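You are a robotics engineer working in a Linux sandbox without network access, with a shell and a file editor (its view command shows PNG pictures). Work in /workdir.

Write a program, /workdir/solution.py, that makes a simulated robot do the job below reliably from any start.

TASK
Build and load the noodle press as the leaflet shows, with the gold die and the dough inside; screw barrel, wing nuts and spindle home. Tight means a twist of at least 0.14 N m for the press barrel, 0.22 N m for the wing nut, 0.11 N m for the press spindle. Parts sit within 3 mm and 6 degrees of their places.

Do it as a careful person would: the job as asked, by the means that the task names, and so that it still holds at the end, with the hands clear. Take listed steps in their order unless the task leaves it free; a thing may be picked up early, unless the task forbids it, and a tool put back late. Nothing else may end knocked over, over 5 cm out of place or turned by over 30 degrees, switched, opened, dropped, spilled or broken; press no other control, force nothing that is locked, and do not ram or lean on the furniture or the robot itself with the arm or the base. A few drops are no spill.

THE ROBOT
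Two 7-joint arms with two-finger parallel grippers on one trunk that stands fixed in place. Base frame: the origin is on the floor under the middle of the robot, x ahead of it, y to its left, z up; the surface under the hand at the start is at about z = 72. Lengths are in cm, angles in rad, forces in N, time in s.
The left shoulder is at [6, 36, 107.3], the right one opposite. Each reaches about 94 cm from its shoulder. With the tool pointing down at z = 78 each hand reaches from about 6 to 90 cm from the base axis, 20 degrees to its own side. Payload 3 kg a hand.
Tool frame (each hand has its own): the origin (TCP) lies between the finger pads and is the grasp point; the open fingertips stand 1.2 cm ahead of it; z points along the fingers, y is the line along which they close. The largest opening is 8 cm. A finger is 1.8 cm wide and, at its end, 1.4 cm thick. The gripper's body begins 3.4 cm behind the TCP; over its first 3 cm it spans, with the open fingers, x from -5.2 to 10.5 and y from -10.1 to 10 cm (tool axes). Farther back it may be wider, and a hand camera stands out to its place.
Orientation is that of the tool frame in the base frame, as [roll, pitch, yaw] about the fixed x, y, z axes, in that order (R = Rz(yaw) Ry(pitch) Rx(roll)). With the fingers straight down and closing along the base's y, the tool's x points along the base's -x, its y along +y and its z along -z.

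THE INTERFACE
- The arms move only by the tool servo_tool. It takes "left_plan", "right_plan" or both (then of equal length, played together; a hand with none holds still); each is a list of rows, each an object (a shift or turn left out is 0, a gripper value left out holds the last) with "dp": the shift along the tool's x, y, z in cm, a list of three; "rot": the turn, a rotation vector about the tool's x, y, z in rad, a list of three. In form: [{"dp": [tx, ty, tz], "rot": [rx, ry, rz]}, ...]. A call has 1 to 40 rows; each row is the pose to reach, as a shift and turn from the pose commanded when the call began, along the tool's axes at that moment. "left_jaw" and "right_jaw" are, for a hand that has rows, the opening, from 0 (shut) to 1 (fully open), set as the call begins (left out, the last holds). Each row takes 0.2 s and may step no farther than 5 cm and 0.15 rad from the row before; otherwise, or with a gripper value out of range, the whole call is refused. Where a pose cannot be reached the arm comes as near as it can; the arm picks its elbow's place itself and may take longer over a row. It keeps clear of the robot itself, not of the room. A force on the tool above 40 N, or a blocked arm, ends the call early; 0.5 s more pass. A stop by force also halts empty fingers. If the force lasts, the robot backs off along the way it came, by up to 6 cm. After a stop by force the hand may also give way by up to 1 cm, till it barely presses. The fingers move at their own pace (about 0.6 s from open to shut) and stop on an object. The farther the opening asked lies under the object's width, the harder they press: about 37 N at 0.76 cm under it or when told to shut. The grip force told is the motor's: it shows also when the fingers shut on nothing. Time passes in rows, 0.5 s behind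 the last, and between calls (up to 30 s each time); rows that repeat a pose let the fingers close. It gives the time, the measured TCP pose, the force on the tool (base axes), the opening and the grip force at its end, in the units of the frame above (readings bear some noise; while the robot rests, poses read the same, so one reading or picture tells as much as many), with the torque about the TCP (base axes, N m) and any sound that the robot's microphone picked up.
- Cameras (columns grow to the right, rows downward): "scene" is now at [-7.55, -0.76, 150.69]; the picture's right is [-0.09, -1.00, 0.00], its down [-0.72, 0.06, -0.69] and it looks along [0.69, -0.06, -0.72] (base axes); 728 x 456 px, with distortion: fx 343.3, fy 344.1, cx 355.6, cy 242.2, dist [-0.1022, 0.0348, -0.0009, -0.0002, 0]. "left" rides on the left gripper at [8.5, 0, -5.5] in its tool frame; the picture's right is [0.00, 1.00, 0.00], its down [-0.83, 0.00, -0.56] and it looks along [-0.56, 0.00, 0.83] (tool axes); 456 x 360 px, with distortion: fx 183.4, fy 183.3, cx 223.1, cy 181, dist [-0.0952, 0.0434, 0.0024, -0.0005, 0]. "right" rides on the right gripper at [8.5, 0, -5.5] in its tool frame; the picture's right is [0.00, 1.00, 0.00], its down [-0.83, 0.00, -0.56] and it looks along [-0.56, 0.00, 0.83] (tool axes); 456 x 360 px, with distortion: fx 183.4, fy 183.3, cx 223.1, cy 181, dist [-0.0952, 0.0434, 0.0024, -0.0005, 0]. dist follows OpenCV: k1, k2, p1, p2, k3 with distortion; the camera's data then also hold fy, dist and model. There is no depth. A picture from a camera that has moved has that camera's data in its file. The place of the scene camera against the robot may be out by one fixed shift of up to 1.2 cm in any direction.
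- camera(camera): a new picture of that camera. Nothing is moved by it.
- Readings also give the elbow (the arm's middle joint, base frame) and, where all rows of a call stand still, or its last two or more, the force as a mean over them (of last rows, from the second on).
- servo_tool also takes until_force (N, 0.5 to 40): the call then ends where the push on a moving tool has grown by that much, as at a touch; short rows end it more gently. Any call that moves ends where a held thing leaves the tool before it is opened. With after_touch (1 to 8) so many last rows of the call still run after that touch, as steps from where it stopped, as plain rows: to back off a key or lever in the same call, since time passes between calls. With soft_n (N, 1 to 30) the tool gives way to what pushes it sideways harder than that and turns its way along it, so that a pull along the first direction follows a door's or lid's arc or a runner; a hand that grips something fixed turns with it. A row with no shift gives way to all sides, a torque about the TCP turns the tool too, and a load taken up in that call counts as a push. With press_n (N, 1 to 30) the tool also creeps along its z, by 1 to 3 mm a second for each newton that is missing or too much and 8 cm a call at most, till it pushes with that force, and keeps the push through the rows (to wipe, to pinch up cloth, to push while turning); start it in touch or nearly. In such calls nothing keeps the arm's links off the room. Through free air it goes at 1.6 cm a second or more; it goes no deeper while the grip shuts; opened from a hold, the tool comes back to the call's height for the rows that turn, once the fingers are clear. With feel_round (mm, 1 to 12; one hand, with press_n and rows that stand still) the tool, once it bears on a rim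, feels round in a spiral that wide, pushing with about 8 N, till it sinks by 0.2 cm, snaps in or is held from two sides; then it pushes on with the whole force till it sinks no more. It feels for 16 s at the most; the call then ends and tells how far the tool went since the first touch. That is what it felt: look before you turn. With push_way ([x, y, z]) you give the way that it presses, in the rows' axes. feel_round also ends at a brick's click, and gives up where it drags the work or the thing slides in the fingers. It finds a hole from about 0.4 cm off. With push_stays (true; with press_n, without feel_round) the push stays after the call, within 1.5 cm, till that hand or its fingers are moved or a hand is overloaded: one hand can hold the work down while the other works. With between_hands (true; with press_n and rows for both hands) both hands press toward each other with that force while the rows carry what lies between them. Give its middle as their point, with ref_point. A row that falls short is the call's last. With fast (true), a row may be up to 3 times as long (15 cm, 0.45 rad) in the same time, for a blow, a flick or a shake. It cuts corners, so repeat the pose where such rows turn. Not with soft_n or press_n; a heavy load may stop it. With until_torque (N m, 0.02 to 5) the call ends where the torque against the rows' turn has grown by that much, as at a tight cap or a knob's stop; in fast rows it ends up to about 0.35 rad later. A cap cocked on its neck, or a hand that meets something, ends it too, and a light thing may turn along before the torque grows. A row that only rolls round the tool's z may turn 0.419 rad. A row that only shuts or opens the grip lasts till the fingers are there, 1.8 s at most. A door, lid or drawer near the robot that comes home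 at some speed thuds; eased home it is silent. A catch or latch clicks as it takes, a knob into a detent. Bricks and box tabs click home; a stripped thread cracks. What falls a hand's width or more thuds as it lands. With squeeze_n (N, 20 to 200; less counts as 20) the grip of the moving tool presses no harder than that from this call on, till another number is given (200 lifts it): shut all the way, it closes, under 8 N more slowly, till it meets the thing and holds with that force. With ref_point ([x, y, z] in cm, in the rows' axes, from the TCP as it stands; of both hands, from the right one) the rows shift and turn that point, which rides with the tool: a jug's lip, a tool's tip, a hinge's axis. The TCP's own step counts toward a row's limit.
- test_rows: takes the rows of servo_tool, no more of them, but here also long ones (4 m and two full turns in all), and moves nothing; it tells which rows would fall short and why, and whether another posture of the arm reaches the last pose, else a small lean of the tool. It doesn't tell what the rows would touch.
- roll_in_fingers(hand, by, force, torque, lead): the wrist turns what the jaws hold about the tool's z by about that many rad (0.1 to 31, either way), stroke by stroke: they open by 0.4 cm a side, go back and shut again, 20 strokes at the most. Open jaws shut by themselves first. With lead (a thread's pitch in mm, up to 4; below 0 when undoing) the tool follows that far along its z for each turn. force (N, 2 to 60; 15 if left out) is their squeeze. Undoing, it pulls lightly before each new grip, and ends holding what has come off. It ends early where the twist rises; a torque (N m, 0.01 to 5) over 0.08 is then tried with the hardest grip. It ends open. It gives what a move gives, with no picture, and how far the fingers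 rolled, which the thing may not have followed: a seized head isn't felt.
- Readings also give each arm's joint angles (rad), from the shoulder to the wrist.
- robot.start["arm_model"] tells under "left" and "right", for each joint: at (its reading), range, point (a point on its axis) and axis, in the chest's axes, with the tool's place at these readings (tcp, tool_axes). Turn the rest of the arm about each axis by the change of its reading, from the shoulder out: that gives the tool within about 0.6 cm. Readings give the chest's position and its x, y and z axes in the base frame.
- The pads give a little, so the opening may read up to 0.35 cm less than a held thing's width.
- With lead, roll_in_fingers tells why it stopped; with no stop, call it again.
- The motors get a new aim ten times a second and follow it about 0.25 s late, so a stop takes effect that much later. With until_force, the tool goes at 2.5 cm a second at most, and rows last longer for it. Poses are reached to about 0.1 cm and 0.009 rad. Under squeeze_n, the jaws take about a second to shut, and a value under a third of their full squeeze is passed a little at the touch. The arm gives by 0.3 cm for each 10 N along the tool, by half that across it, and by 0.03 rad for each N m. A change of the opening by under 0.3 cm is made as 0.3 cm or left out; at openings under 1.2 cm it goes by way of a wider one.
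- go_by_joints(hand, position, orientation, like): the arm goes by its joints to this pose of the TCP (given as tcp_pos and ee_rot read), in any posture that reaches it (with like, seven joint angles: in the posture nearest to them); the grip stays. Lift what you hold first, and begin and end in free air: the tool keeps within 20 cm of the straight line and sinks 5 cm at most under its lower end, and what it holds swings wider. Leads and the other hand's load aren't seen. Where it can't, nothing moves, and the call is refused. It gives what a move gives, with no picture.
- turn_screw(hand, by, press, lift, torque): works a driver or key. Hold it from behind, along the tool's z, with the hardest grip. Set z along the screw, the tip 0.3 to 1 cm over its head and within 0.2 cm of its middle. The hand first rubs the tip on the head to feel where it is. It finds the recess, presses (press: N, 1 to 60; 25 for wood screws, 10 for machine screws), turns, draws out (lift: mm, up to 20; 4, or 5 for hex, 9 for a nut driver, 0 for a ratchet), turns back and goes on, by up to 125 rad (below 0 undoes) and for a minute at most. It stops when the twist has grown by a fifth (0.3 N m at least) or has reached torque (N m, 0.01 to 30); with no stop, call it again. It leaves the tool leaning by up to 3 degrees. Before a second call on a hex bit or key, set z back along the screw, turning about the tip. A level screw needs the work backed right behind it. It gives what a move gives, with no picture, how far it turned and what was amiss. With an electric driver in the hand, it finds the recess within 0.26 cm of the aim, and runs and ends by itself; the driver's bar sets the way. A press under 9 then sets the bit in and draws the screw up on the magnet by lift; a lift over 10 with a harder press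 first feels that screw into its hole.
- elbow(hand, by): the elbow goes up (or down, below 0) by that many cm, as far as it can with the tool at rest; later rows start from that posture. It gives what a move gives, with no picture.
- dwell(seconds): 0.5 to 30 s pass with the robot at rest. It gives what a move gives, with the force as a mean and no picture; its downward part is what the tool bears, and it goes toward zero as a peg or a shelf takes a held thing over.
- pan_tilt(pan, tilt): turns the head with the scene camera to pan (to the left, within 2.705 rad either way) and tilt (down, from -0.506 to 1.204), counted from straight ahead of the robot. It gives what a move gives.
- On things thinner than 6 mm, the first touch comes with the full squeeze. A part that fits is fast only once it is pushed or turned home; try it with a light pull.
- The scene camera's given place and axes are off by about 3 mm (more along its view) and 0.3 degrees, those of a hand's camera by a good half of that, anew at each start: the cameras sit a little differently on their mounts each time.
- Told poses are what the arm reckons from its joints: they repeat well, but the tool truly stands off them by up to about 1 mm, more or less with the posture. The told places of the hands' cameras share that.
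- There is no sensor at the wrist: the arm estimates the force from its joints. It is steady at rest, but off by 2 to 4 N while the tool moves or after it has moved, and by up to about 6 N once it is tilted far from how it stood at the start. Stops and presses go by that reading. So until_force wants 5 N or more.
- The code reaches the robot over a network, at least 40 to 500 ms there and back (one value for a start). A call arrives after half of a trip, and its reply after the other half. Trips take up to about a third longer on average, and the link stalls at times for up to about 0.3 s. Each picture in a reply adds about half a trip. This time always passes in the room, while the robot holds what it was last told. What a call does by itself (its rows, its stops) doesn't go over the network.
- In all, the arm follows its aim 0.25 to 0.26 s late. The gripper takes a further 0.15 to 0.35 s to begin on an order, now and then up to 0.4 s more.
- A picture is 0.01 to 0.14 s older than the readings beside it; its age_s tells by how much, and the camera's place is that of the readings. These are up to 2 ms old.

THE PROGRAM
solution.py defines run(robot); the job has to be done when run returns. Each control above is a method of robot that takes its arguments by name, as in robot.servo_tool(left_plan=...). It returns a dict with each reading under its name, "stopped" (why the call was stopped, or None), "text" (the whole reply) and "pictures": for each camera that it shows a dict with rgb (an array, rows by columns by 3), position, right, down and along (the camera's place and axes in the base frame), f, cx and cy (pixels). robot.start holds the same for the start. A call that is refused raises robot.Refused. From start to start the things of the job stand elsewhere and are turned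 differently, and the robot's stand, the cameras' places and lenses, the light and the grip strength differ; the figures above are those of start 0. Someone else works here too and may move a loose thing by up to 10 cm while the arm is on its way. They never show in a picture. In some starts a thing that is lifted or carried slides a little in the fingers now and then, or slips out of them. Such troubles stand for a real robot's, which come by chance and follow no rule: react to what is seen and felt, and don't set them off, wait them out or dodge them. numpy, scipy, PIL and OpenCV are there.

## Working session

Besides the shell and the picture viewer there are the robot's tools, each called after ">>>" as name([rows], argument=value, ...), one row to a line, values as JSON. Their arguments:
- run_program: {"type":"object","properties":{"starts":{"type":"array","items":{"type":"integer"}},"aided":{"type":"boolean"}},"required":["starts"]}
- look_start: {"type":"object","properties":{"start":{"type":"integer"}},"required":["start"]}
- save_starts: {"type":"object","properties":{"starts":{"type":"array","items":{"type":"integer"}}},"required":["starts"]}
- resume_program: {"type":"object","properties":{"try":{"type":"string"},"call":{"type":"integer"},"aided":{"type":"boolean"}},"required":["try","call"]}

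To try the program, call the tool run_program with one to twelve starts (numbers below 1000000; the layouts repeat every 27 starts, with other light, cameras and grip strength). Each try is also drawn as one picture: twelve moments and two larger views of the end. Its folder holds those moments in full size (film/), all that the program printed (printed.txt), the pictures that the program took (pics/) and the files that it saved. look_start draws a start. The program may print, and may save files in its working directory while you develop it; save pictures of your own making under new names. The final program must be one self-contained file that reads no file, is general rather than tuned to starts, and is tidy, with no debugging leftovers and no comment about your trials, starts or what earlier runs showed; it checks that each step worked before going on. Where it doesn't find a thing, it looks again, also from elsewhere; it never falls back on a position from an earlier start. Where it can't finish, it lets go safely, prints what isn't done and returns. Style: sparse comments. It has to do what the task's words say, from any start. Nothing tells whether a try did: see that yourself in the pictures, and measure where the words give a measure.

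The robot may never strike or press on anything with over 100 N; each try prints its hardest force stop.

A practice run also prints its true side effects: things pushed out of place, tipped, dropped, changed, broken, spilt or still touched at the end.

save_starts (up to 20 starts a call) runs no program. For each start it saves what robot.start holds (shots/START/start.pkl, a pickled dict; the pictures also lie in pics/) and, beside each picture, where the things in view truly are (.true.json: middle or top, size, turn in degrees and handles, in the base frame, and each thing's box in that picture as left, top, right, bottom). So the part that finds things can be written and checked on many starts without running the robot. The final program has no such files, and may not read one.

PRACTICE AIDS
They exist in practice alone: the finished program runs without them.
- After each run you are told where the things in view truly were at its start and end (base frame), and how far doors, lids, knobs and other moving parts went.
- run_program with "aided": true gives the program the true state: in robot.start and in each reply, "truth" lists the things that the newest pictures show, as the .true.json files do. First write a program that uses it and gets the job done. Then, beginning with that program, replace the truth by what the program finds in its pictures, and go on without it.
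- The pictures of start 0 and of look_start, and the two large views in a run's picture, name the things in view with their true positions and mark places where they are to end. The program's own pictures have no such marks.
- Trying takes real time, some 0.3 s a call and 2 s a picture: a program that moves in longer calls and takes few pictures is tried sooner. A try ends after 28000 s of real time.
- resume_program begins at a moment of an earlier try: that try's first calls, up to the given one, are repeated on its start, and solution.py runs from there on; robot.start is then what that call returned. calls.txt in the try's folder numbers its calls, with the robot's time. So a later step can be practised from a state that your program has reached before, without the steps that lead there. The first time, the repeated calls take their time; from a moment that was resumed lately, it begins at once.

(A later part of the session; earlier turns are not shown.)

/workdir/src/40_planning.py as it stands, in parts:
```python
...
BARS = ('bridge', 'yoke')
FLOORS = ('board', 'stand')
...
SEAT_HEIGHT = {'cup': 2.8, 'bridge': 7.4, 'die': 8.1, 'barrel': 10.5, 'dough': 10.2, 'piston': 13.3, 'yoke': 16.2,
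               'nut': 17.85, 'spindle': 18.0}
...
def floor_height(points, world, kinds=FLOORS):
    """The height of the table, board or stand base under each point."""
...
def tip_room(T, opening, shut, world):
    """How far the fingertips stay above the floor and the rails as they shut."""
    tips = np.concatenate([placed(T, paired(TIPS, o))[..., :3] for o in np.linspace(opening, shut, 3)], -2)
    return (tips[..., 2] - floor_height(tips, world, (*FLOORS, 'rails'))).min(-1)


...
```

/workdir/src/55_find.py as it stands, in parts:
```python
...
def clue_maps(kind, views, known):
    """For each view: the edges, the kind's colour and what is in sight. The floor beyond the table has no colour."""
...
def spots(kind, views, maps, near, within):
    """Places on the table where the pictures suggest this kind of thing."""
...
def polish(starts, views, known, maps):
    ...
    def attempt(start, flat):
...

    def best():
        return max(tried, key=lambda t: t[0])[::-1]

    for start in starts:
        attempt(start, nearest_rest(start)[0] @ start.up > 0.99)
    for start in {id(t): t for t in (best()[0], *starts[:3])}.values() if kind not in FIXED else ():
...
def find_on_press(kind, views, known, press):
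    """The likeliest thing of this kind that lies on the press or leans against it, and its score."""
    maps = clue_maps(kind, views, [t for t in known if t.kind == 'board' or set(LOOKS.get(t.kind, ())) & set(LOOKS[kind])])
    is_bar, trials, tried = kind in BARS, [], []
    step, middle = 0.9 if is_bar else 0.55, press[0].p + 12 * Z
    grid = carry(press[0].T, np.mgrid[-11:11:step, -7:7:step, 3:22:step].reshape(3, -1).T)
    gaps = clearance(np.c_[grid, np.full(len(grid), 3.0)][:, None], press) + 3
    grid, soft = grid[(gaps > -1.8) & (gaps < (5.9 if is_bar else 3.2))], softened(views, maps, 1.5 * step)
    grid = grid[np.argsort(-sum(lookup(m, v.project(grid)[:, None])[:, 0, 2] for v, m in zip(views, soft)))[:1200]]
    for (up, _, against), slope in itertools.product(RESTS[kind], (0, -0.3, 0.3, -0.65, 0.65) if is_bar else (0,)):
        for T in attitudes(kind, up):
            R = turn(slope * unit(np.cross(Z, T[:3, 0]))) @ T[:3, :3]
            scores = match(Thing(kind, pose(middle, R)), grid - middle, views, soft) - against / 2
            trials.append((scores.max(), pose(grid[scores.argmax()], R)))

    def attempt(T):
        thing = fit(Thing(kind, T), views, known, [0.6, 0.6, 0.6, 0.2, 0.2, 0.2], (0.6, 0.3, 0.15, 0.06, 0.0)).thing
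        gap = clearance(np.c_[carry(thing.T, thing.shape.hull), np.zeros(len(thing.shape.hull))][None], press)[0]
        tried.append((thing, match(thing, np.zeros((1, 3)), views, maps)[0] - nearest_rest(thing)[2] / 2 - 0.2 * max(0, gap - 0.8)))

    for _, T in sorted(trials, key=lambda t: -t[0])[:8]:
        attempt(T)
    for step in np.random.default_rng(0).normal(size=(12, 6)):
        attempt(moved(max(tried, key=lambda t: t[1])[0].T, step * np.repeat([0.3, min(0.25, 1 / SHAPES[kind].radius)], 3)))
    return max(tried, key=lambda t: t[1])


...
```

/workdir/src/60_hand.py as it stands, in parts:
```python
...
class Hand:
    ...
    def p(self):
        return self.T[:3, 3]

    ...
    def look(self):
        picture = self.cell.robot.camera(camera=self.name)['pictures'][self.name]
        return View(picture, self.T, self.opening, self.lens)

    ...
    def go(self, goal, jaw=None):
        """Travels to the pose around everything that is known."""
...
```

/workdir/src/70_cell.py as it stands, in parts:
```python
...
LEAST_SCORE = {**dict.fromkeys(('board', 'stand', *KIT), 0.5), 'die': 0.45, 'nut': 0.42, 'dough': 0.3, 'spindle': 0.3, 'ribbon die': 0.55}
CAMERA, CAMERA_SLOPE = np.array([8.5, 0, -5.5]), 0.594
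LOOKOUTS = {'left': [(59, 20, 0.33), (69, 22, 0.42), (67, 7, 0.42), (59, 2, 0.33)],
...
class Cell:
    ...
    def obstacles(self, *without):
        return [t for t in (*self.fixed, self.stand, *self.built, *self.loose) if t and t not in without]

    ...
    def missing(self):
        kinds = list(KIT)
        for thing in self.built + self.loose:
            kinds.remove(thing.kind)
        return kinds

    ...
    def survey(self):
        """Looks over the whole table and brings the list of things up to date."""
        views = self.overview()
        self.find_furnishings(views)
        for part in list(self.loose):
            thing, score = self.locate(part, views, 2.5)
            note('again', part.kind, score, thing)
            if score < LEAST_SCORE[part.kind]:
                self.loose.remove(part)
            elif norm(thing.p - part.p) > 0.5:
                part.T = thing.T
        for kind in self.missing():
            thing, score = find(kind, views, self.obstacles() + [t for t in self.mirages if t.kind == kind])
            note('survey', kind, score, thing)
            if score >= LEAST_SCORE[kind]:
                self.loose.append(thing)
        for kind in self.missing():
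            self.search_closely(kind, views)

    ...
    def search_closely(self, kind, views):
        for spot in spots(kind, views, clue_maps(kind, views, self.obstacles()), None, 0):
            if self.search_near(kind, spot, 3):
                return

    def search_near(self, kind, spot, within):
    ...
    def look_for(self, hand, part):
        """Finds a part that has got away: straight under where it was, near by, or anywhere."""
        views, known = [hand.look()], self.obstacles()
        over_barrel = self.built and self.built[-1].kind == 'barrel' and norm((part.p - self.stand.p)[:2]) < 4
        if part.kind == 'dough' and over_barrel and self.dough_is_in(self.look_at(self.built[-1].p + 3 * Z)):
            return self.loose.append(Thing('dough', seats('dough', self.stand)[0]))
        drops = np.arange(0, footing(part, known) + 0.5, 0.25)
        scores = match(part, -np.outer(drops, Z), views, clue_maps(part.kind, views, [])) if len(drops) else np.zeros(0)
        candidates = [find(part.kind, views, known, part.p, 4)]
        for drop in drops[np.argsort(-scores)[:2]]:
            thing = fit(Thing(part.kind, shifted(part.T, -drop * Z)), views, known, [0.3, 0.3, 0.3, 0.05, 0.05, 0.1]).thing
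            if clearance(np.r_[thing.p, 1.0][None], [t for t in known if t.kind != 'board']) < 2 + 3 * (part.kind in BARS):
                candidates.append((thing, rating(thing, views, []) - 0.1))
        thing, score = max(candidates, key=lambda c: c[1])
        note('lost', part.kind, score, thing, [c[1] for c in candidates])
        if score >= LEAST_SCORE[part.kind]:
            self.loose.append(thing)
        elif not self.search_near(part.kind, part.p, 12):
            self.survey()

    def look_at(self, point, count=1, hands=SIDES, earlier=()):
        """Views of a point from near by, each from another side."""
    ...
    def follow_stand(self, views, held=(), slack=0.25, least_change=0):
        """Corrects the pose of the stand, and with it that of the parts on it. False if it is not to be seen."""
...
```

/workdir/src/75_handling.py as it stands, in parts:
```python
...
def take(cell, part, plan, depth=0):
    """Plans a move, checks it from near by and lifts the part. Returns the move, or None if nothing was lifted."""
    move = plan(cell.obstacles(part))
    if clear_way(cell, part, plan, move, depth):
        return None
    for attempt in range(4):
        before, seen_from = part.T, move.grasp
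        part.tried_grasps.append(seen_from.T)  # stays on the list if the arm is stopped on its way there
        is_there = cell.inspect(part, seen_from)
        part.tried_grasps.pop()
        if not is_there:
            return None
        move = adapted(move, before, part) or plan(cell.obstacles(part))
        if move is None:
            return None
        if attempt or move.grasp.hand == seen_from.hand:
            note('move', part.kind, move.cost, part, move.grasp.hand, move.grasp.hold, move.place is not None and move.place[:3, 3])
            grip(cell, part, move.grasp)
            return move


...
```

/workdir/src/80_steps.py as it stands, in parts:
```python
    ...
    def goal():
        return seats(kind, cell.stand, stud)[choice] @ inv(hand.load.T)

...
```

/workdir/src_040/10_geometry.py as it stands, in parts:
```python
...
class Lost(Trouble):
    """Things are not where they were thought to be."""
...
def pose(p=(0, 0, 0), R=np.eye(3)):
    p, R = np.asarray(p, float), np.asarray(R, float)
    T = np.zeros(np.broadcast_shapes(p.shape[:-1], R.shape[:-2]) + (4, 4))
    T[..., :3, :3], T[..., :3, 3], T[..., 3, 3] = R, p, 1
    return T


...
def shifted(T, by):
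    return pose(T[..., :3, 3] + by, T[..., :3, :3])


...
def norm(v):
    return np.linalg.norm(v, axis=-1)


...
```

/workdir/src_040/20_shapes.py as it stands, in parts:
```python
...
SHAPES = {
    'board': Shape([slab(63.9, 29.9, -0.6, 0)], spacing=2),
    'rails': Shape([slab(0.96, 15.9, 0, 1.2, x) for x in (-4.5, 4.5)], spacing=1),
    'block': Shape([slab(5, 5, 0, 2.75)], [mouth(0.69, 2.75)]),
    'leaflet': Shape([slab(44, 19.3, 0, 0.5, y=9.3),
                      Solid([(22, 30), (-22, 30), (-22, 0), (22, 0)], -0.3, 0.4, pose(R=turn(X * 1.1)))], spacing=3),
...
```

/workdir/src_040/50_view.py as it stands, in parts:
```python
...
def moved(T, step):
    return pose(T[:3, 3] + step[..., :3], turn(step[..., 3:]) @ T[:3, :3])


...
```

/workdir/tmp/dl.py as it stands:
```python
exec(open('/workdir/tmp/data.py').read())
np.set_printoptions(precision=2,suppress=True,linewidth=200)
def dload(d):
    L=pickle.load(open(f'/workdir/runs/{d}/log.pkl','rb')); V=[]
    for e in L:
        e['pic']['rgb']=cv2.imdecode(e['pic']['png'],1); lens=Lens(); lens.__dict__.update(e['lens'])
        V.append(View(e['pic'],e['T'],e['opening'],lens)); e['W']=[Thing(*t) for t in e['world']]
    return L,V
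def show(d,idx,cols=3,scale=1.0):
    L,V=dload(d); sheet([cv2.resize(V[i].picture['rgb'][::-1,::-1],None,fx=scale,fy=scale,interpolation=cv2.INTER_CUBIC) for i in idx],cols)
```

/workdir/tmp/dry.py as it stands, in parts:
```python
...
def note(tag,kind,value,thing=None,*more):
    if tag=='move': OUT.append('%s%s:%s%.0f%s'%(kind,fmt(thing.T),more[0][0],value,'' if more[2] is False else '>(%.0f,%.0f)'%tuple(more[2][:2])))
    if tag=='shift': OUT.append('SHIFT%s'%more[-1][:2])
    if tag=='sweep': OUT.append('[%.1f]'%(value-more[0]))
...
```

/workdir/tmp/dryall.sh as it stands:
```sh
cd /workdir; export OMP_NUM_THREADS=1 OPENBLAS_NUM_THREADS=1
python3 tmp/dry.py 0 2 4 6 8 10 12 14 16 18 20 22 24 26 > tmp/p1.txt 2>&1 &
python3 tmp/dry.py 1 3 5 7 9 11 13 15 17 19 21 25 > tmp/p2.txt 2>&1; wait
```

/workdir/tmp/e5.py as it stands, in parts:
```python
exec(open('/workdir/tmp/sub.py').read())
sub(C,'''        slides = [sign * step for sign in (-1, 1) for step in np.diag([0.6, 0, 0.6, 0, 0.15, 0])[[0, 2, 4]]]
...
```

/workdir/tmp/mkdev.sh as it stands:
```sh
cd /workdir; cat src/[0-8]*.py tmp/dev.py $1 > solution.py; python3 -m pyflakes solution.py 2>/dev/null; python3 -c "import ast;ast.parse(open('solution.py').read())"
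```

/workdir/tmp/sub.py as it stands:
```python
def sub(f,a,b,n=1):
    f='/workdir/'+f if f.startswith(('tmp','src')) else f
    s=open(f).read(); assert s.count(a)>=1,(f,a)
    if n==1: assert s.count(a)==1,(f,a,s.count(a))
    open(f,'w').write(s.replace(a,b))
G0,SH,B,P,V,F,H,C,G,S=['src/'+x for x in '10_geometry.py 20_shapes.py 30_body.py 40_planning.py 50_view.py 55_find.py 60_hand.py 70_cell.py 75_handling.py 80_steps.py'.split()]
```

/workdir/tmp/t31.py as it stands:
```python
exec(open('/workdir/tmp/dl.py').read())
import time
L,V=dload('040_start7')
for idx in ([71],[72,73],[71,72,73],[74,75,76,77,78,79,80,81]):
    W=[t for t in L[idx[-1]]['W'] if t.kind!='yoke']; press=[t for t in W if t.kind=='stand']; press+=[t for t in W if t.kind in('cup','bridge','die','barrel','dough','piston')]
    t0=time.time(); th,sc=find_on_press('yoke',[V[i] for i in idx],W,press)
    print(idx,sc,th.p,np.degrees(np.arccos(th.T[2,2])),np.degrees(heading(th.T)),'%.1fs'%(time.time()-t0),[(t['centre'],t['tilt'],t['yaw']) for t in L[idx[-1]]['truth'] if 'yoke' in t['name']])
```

```bash
cd /workdir; cat > tmp/e6.py <<'E'
exec(open('/workdir/tmp/sub.py').read())
sub(F,'''    for step in np.random.default_rng(0).normal(size=(12, 6)):
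        attempt(moved(max(tried, key=lambda t: t[1])[0].T, step * np.repeat([0.3, min(0.25, 1 / SHAPES[kind].radius)], 3)))
    return max(tried, key=lambda t: t[1])
''','''    for T in best()[0].T @ pose(np.outer([-3.6, -2.4, -1.2, 1.2, 2.4, 3.6], X)) if is_bar else ():
        attempt(T)
    for step in np.random.default_rng(0).normal(size=(12, 6)):
        attempt(moved(best()[0].T, step * np.repeat([0.3, min(0.25, 1 / SHAPES[kind].radius)], 3)))
    return best()
''')
sub(F,'''    for _, T in sorted(trials, key=lambda t: -t[0])[:8]:
''','''    def best():
        return max(tried, key=lambda t: t[1])

    for _, T in sorted(trials, key=lambda t: -t[0])[:8]:
''')
sub(C,'''        for kind in self.missing():
            self.search_closely(kind, views)
''','''        for kind in self.missing():
            if not self.search_closely(kind, views) and self.built and kind in COLOURED:
                thing, score = self.search_press(kind)
                self.loose += [thing] * bool(score >= LEAST_SCORE[kind] + 0.1)
''')
sub(C,'''        for spot in spots(kind, views, clue_maps(kind, views, self.obstacles()), None, 0):
            if self.search_near(kind, spot, 3):
                return
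''','''        return any(self.search_near(kind, spot, 3) for spot in spots(kind, views, clue_maps(kind, views, self.obstacles()), None, 0))

    def search_press(self, kind, views=()):
        views = [*views, *self.look_at(self.stand.p + (SEAT_HEIGHT[kind] + 2) * Z, 2, earlier=views)]
        thing, score = find_on_press(kind, views, self.obstacles(), self.press)
        note('on press', kind, score, thing)
        return thing, score
''')
sub(C,'''        thing, score = max(candidates, key=lambda c: c[1])
''','''        if part.kind in BARS and part.p[2] > 78 and norm((part.p - self.stand.p)[:2]) < 12:
            candidates.append(self.search_press(part.kind, views))
        thing, score = max(candidates, key=lambda c: c[1])
''')
sub(C,'''CAMERA, CAMERA_SLOPE''','''COLOURED = ('bridge', 'yoke', 'cup', 'piston', 'die', 'dough')
CAMERA, CAMERA_SLOPE''')
sub(P,'''    return (tips[..., 2] - floor_height(tips, world, (*FLOORS, 'rails'))).min(-1)
''','''    return (tips[..., 2] - floor_height(tips, world, (*FLOORS, *BARS, 'rails'))).min(-1)
''')
sub(P,'"""How far the fingertips stay above the floor and the rails as they shut."""','"""How far the fingertips stay above the floor, the bars and the rails as they shut."""')
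E
python3 tmp/e6.py; python3 tmp/t31.py
```

```text
[71] 1.0262596147107759 [ 76.02 -10.14  87.99] 7.134322586631966 -96.91880107592148 6.0s [([76.0, -10.2, 88.0], 8, 83.0)]
[72, 73] 0.9930933654396419 [ 75.98 -10.14  87.92] 8.014147654889555 -96.98009084512898 9.4s [([76.0, -10.2, 88.0], 8, 83.0)]
[71, 72, 73] 1.0038868982917382 [ 75.99 -10.14  87.95] 8.369665896640932 -96.97880333117988 13.4s [([76.0, -10.2, 88.0], 8, 83.0)]
[74, 75, 76, 77, 78, 79, 80, 81] 0.9092894662097238 [ 75.5  -10.1   87.79] 8.896454113118082 -101.05253366978224 44.8s [([75.5, -10.1, 87.9], 9, 79.0)]
```

```bash
cd /workdir; cat > tmp/e7.py <<'E'
exec(open('/workdir/tmp/sub.py').read())
sub(S,'''    for attempt in range(4):
        expected = goal()
''','''    if kind == 'yoke':  # once over the stand, it hides it
        hand.go(shifted(goal(), (descent.rim + 2) * Z - 11 * X))
        if not cell.follow_stand([hand.look()], [hand.held], 0.5, 0.25):
            raise Lost('the stand is not where it was')
    for attempt in range(4):
        expected = goal()
''')
E
python3 tmp/e7.py; sed -i 's/1 3 5 7 9 11 13 15 17 19 21 25/1 3 5 7 9 11 13 15 17 19 21 23 25/' tmp/dryall.sh; time bash tmp/dryall.sh; cat tmp/p1.txt tmp/p2.txt | sort -n | cut -c1-700
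```

```text
0 y0 2 off [-1.2 -2. ] -6deg 786s cpu 17s die(87,12):l13>(64,-8) SHIFT[-2. -2.] cup(61,2):r1 bridge(82,24):l0 die(64,-8):r1 barrel(66,-31):r1>(66,-23) barrel(66,-23):r2 [2.2] dough(86,-14):r4>(72,-21) dough(72,-21):r0 piston(75,-12):r3>(75,-17) piston(75,-17):r2 yoke(73,24):l0 nut(65,14):r14>(64,15) nut(64,15):l0 [5.3] nut(56,16):r7>(62,16) nut(62,17):r12>(63,16) nut(63,16):r0 [5.2] spindle(88,-30):r10>(67,-23) spindle(67,-23):r4>(82,-24) spindle(82,-24):r0 [5.3] !!The press is built and loaded.
1 y0 -3 off [-1.3 -1. ] 5deg 785s cpu 16s SHIFT[ 0. -8.] nut(89,6):l25>(63,2) SHIFT[-2.  7.] cup(59,-30):r1 bridge(82,18):l0 die(67,6):r1 barrel(87,-36):r4>(70,-22) barrel(70,-22):r2 [2.2] dough(56,-14):r0 piston(59,-8):r2 yoke(64,18):l5>(62,-12) yoke(62,-12):r0 nut(63,1):l14>(63,2) nut(63,1):l0 [5.2] nut(68,-8):r8>(63,-6) nut(63,-6):r19>(61,-6) nut(62,-6):r0 [5.3] spindle(72,-33):r1>(70,-29) spindle(70,-29):r4>(82,-29) spindle(82,-29):r0 [5.3] !!The press is built and loaded.
2 y0 -3 off [-1.3 -1. ] 5deg 757s cpu 26s SHIFT[ 0. -8.] nut(87,-9):r19>(64,-25) SHIFT[-2.  7.] cup(85,-35):r4 bridge(64,15):r4 die(64,14):r1 barrel(74,-32):r2 [2.2] dough(57,-30):r2>(72,-29) dough(72,-29):r0 piston(57,-16):r1>(63,-16) piston(63,-16):r2 yoke(80,18):l2 nut(63,-1):r5>(63,-2) nut(63,-2):l16>(63,-2) nut(63,-2):l0 [5.2] nut(64,-25):l14>(63,-25) nut(63,-25):r0 [5.3] spindle(91,-16):r15>(82,-29) spindle(82,-29):r0 [5.3] !!The press is built and loaded.
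3 y0 -3 off [0. 0.] 0deg 731s cpu 17s cup(68,-26):r1 bridge(82,18):l0 die(65,16):l6>(66,4) die(66,4):r1 barrel(56,-27):r2>(64,-26) barrel(64,-26):r2 [2.2] dough(85,-39):r4 piston(61,-36):r2>(63,-29) piston(63,-29):r2 yoke(67,14):r16>(63,6) yoke(63,9):r0 nut(62,-4):r7>(63,4) nut(63,4):l17>(63,5) nut(63,4):l0 [5.3] nut(68,-11):r17>(65,-20) nut(66,-20):r19>(64,-21) nut(64,-20):r0 [5.3] spindle(61,-12):r4>(82,-29) spindle(82,-29):r0 [5.2] !!The press is built and loaded.
4 y0 -8 off [-2.8 -2.7] -14deg 909s cpu 54s SHIFT[ 2. -4.] barrel(89,-12):r13>(67,-24) dough(73,-32):r2>(62,-37) barrel(67,-24):r5>(74,4) SHIFT[-10. -12.] nut(87,-4):r23>(61,21) barrel(74,4):r9>(62,-21) SHIFT[ 2. 14.] cup(71,-41):r1>(71,-33) cup(71,-33):r1 yoke(66,5):r4>(74,-30) bridge(82,14):l16>(67,8) bridge(67,8):r0 die(62,0):r1 barrel(62,-21):r2 [2.2] dough(62,-37):r0 piston(57,-26):r1>(63,-25) piston(63,-25):r2 yoke(74,-30):r0 nut(60,-16):r7>(63,-26) nut(63,-25):r15>(63,-26) nut(63,-25):r0 [5.2] nut(60,21):r18>(61,19) nut(60,20):r1 [5.3] spindle(62,-9):r2>(65,4) spindle(66,4):r4>(82,-34) reach-0.6 spindle(82,-34):r0 [5.3] !!The press is built and loaded.
5 y0 -8 off [-2.8 -3.1] -9deg 819s cpu 22s SHIFT[-10.  -0.] cup(89,-13):r13>(72,-36) SHIFT[ 6. -3.] cup(72,-36):r1 bridge(82,14):l20>(62,-26) bridge(62,-24):r0 die(87,14):l8>(63,-18) die(63,-18):r1 barrel(60,-1):r2 [2.3] dough(61,-11):r0 piston(69,-24):r7 yoke(63,10):r4>(68,-30) yoke(68,-30):r0 nut(67,-0):r18>(64,1) nut(64,1):l15>(64,1) nut(64,1):r0 [5.3] nut(76,15):l7>(63,10) nut(63,9):r15>(63,8) nut(63,8):r0 [5.2] spindle(85,-45):r3>(82,-34) spindle(82,-34):r0 [5.2] !!The press is built and loaded.
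6 y0 -3 off [0. 0.] 0deg 689s cpu 8s cup(67,-18):r1 bridge(82,18):l0 die(69,12):r4 barrel(76,-18):r2 [2.2] dough(65,-39):r0 piston(75,-30):r2 yoke(64,16):l4>(64,-16) yoke(64,-16):r0 nut(64,6):r3>(63,4) nut(63,4):l14>(63,5) nut(63,4):l0 [5.3] nut(59,-36):r28>(60,-32) nut(60,-32):r0 [5.3] spindle(86,-24):r9>(73,-26) spindle(74,-28):r4>(82,-29) spindle(82,-29):r0 [5.2] !!The press is built and loaded.
7 y0 -8 off [-2.8  1.3] -15deg 822s cpu 31s cup(64,-41):r4>(63,-14) spindle(76,-37):r13>(71,4) SHIFT[-12. -24.] nut(90,-9):r27>(61,0) yoke(65,4):r17>(62,9) cup(63,-14):r2>(63,-11) spindle(71,4):r16>(82,-34) SHIFT[ 6. 26.] cup(63,-11):r1 bridge(82,14):l0 die(63,-4):r11>(63,-8) die(63,-8):r1 barrel(85,-24):r6 [2.3] dough(58,-31):r0 piston(57,-20):r1>(63,-21) piston(63,-21):r2 yoke(63,6):r0 nut(60,1):r13>(62,0) nut(62,1):r0 [5.2] nut(56,8):r3>(63,8) nut(63,8):r12>(63,7) nut(63,8):r0 [5.2] spindle(82,-34):r0 [5.2] !!The press is built and loaded.
8 y0 2 off [-1.2 -2. ] -6deg 753s cpu 18s nut(70,1):l21>(66,0) SHIFT[-2. -2.] cup(70,-26):r1 bridge(82,24):l0 die(73,22):l1 barrel(61,-25):r2 [2.2] dough(85,-36):r3 piston(62,-12):r2 DRAG ('left', array([91. , 19.8, 74.3]), array([ 0.6,  0.1, -0.8]), array([91. , 47.1, 74.3]), array([83.1, 46. , 74.3])) [86.8 41.2 72.6] 128 yoke(87,41):l10>(62,12) yoke(62,12):r0 nut(67,1):l3 [5.3] nut(75,-16):r15>(74,-24) nut(74,-24):r14>(73,-24) nut(74,-24):r0 [5.2] spindle(85,-15):r13>(72,-23) spindle(74,-24):r4>(82,-24) spindle(82,-24):r0 [5.3] !!The press is built and loaded.
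9 y0 -3 off [0. 0.] 0deg 695s cpu 10s cup(60,-10):r1 bridge(83,17):l8 die(69,12):r6 barrel(89,-34):r5>(75,-20) barrel(75,-20):r2 [2.2] dough(58,-31):r0 piston(68,-14):r2 yoke(65,16):r2 nut(71,18):l6>(63,13) nut(63,13):l18>(62,13) nut(62,13):l0 [5.3] nut(72,-31):r2>(67,-30) nut(67,-31):r14>(68,-30) nut(68,-31):r0 [5.3] spindle(80,-38):r1>(72,-28) spindle(72,-28):r4>(82,-29) spindle(82,-29):r0 [5.2] !!The press is built and loaded.
10 y0 -3 off [0. 0.] 0deg 722s cpu 9s cup(61,-29):r1 bridge(82,18):l0 die(68,-0):r3 barrel(90,-33):r6>(71,-20) barrel(71,-20):r2 [2.2] dough(61,-10):r0 piston(69,-34):r2 yoke(69,17):l3>(63,-15) yoke(63,-15):r0 nut(64,6):r15>(63,8) nut(63,7):l18>(63,8) nut(63,7):l0 [5.3] nut(59,-36):r11>(64,-30) nut(64,-31):r14>(64,-31) nut(64,-31):r0 [5.3] spindle(76,-30):r7>(72,-29) spindle(72,-29):r4>(82,-29) spindle(82,-29):r0 [5.2] !!The press is built and loaded.
11 y0 -3 off [-3.6 -1.1] -3deg 792s cpu 19s SHIFT[-12.  -4.] die(87,4):l11>(63,4) SHIFT[0. 6.] SHIFT[ 6. -2.] cup(71,-30):r1 bridge(82,18):l0 die(63,4):r1 barrel(89,-15):r14>(74,-31) barrel(73,-31):r2 [2.2] dough(58,-23):r0 piston(76,-21):r2 yoke(73,18):l0 nut(69,11):r24>(66,12) nut(67,12):r0 [5.2] nut(82,-20):r15>(62,-32) nut(62,-32):r16>(63,-33) nut(63,-32):r0 [5.3] spindle(69,-23):r8>(71,-25) spindle(70,-23):r4>(82,-29) spindle(82,-29):r0 [5.2] !!The press is built and loaded.
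12 y0 -13 off [0. 0.] 0deg 700s cpu 9s nut(68,-15):r10>(64,-36) cup(57,-14):r1>(64,-14) cup(64,-14):r1 bridge(82,8):l16>(64,-18) bridge(64,-16):r0 die(63,-1):r1 barrel(75,-53):r2 [2.3] dough(60,-28):r0 piston(79,-29):r2 yoke(69,8):r8 nut(59,-6):l18>(60,-6) nut(60,-6):r0 [5.2] nut(64,-36):r16>(64,-37) nut(64,-36):r0 [5.2] spindle(85,-50):r5>(73,-39) spindle(74,-39):r4>(82,-39) spindle(82,-39):r0 [5.3] !!The press is built and loaded.
13 y0 -3 off [0. 0.] 0deg 733s cpu 8s cup(73,-34):r1 bridge(80,17):l17>(64,-0) bridge(64,-0):r0 die(89,15):l12>(66,3) die(66,3):r1 barrel(63,-40):r2 [2.2] dough(81,-34):r0 piston(66,-15):r2 yoke(66,18):l3>(63,9) yoke(63,9):r0 nut(64,-5):l17>(64,-5) nut(64,-4):l0 [5.3] nut(76,-24):r5>(74,-28) nut(74,-28):r15>(72,-28) nut(72,-28):r0 [5.3] spindle(62,-27):r1>(65,-27) spindle(66,-28):r4>(82,-29) spindle(82,-29):r0 [5.2] !!The press is built and loaded.
14 y0 -3 off [0. 0.] 0deg 734s cpu 7s cup(58,-36):r3>(63,-29) cup(63,-29):r1 bridge(82,18):l0 die(63,7):r1 barrel(71,-25):r2 [2.2] dough(74,-32):r0 piston(63,-21):r2 yoke(73,18):l3>(62,10) yoke(62,10):r0 nut(67,-0):l9>(63,2) nut(63,1):r15>(63,1) nut(63,1):l0 [5.3] nut(56,-11):r8>(63,-25) nut(63,-25):r16>(63,-27) nut(63,-26):r0 [5.3] spindle(91,-36):r16>(67,-29) spindle(66,-31):r4>(82,-29) spindle(82,-29):r0 [5.2] !!The press is built and loaded.
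15 y0 -3 off [-2.4 -0.2] -13deg 745s cpu 13s SHIFT[-4.  0.] spindle(88,-9):r16>(64,-23) cup(69,-37):r2>(71,-29) cup(71,-29):r1 bridge(82,18):l0 yoke(66,12):l14>(61,-2) die(64,14):r1 barrel(84,-22):r5 [2.3] dough(72,-20):r0 piston(84,-42):r3 yoke(60,-4):r2 nut(65,6):r4>(63,6) nut(63,6):l17>(62,6) nut(62,6):l0 [5.3] nut(78,-32):r10>(75,-29) nut(75,-29):r15>(73,-30) nut(74,-29):r0 [5.3] spindle(64,-20):r4>(82,-29) spindle(82,-29):r0 [5.2] !!The press is built and loaded.
16 y0 -8 off [-0. -2.] 0deg 730s cpu 8s SHIFT[-0. -2.] cup(65,-38):r1 bridge(82,14):l11>(62,-5) bridge(62,-5):r0 die(64,9):r1 barrel(80,-39):r2 [2.2] dough(68,-16):r0 piston(75,-33):r2 yoke(73,14):l2>(62,2) yoke(62,2):r0 nut(69,7):r24>(66,7) nut(67,7):r0 [5.2] nut(69,-23):r5>(68,-27) nut(68,-27):r20>(65,-27) nut(66,-27):r0 [5.3] spindle(89,-43):r9>(67,-33) spindle(67,-33):r4>(82,-34) spindle(82,-34):r0 [5.3] !!The press is built and loaded.
17 y0 -8 off [-0. -2.] 0deg 711s cpu 11s SHIFT[-0. -2.] cup(64,-31):r1 bridge(82,14):l15>(66,-1) bridge(66,-1):r0 die(66,3):r1 barrel(69,-40):r2 [2.2] dough(61,-16):r0 piston(76,-27):r2 yoke(64,11):r2 nut(68,-9):l17>(66,-9) nut(67,-9):r0 [5.2] nut(77,-32):r5>(70,-31) nut(70,-31):r15>(69,-32) nut(70,-31):r0 [5.3] spindle(86,-29):r12>(70,-32) spindle(70,-34):r4>(82,-34) spindle(82,-34):r0 [5.3] !!The press is built and loaded.
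18 y0 -3 off [0. 0.] 0deg 701s cpu 6s cup(68,-30):r1 bridge(82,18):l0 die(64,1):r1 barrel(86,-21):r3>(75,-20) barrel(75,-20):r2 [2.2] dough(66,-23):r0 piston(87,-36):r3>(72,-25) piston(72,-25):r2 yoke(73,18):l3>(62,9) yoke(62,9):r0 nut(68,9):r17>(66,8) nut(67,9):l0 [5.3] nut(56,-22):r11>(62,-23) nut(62,-23):r13>(63,-24) nut(63,-23):r0 [5.3] spindle(76,-34):r4>(82,-29) spindle(82,-29):r0 [5.2] !!The press is built and loaded.
19 y0 -3 off [-2.4 -0.2] -13deg 729s cpu 12s SHIFT[-4.  0.] nut(87,-12):r21>(68,-30) cup(82,-24):r1 bridge(82,18):l0 die(67,-1):r4>(63,1) die(63,1):r1 barrel(80,-39):r2 [2.3] dough(70,-43):r0 piston(65,-8):r5 yoke(73,18):l0 nut(90,12):l24>(62,13) nut(62,13):l13>(62,13) nut(62,13):l0 [5.3] nut(68,-31):r16>(68,-31) nut(68,-31):r0 [5.3] spindle(63,-17):r1>(66,-19) spindle(66,-19):r4>(82,-29) spindle(82,-29):r0 [5.2] !!The press is built and loaded.
20 y0 -3 off [0. 0.] 0deg 742s cpu 9s cup(82,-37):r2>(74,-29) cup(74,-29):r1 bridge(82,18):l0 yoke(63,14):r9>(74,-27) die(64,14):r1 barrel(56,-6):r2>(64,-0) barrel(64,-0):r2 [2.2] dough(64,-10):r0 piston(89,-23):r8>(64,-15) piston(64,-15):r2 yoke(76,-25):r1 nut(76,12):l18>(63,10) nut(63,10):l13>(63,11) nut(63,10):l0 [5.3] nut(70,-22):r25>(69,-25) nut(70,-25):r0 [5.3] spindle(62,-32):r1>(65,-29) spindle(66,-29):r4>(82,-29) spindle(82,-29):r0 [5.2] !!The press is built and loaded.
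21 y0 -3 off [-2.  -2.3] -11deg 814s cpu 27s cup(79,-18):r4>(64,1) dough(67,-14):r2>(62,-22) SHIFT[ -8. -24.] spindle(87,-7):r10>(61,17) SHIFT[ 4. 22.] cup(64,1):r1 bridge(82,18):l0 die(66,13):r3 barrel(66,-7):r2 [2.3] dough(62,-22):r0 piston(89,-33):r7>(74,-25) piston(74,-25):r2 yoke(73,18):l9>(60,-3) yoke(60,-3):r0 nut(64,8):r3>(63,7) nut(63,7):l14>(64,8) nut(64,7):l0 [5.2] nut(63,-15):r10>(64,-20) nut(64,-20):r17>(63,-21) nut(63,-20):r0 [5.2] spindle(63,17):r3>(82,-29) spindle(82,-29):r0 [5.2] !!The press is built and loaded.
22 y0 2 off [-1.2 -2. ] -6deg 734s cpu 9s nut(69,8):l18>(65,7) SHIFT[-2. -2.] cup(79,-32):r3>(72,-26) cup(72,-26):r1 bridge(82,24):l0 die(63,16):r1 barrel(70,-18):r2 [2.2] dough(59,-12):r0 piston(61,-28):r2 yoke(64,23):l2 nut(66,8):l27>(64,8) nut(64,8):l0 [5.3] nut(66,-8):r11>(64,-14) nut(64,-14):r17>(64,-14) nut(64,-14):r0 [5.2] spindle(88,-26):r5>(73,-24) spindle(74,-24):r4>(82,-24) spindle(82,-24):r0 [5.3] !!The press is built and loaded.
23 y0 -3 off [0. 0.] 0deg 62s cpu 1s cup(67,-17):r1 bridge(80,17):l0 needs survey
24 y0 -8 off [-1.1 -0.3] 8deg 854s cpu 21s nut(62,-16):r5>(62,-30) SHIFT[-12.  -0.] nut(86,-8):r19>(62,-1) dough(61,-8):r2>(62,-22) SHIFT[-0.  5.] SHIFT[ 2. -2.] SHIFT[ 8. -2.] cup(65,-39):r1 bridge(82,14):l15>(64,-11) bridge(64,-11):r0 die(70,11):l3>(66,5) die(66,5):r1 barrel(73,-26):r2 [2.2] dough(62,-22):r0 piston(71,-40):r2 yoke(63,11):r0 nut(62,-1):r14>(63,-1) nut(63,-1):r0 [5.2] nut(62,-30):r15>(63,-30) nut(63,-30):r0 [5.3] spindle(82,-43):r4>(66,-34) spindle(64,-36):r3>(82,-34) spindle(82,-34):r0 [5.2] !!The press is built and loaded.
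25 y0 -3 off [0. 0.] 0deg 765s cpu 11s nut(73,-16):r20>(65,-14) cup(62,-28):r1 bridge(82,18):l0 die(65,16):l4>(64,13) die(64,13):r1 barrel(72,-28):r2 [2.2] dough(72,-39):r14>(72,-29) dough(72,-29):r0 piston(88,-36):r4>(72,-29) piston(72,-29):r2 yoke(63,19):l13>(61,-18) yoke(63,-25):r0 nut(64,6):r3>(63,4) nut(63,4):l13>(62,5) nut(62,4):l0 [5.3] nut(66,-13):r20>(63,-14) nut(63,-13):r0 [5.3] spindle(82,-16):r2>(69,-21) spindle(70,-19):r4>(82,-29) spindle(82,-29):r0 [5.2] !!The press is built and loaded.
26 y0 -8 off [-0. -4.] 0deg 789s cpu 11s SHIFT[-0. -4.] dough(88,-11):r10>(74,-30) cup(58,-40):r1 bridge(82,14):l9>(64,-18) bridge(64,-18):r0 die(66,8):r1 barrel(87,-39):r4>(64,-33) barrel(64,-33):r2 [2.3] dough(74,-30):r0 piston(57,-2):r1>(63,-7) piston(63,-7):r2 yoke(73,14):l3>(62,-12) yoke(62,-12):r0 nut(68,0):l29>(66,1) nut(67,1):r0 [5.3] nut(59,4):l20>(60,4) nut(60,4):r0 [5.2] spindle(76,-48):r2>(63,-34) spindle(63,-34):r4>(82,-34) spindle(82,-34):r0 [5.3] !!The press is built and loaded.
real	3m31.764s
user	6m48.057s
sys	0m2.460s
```

```bash
cd /workdir; rm -rf src_051; cp -r src src_051; bash tmp/mkdev.sh
```

```text
(no output)
```

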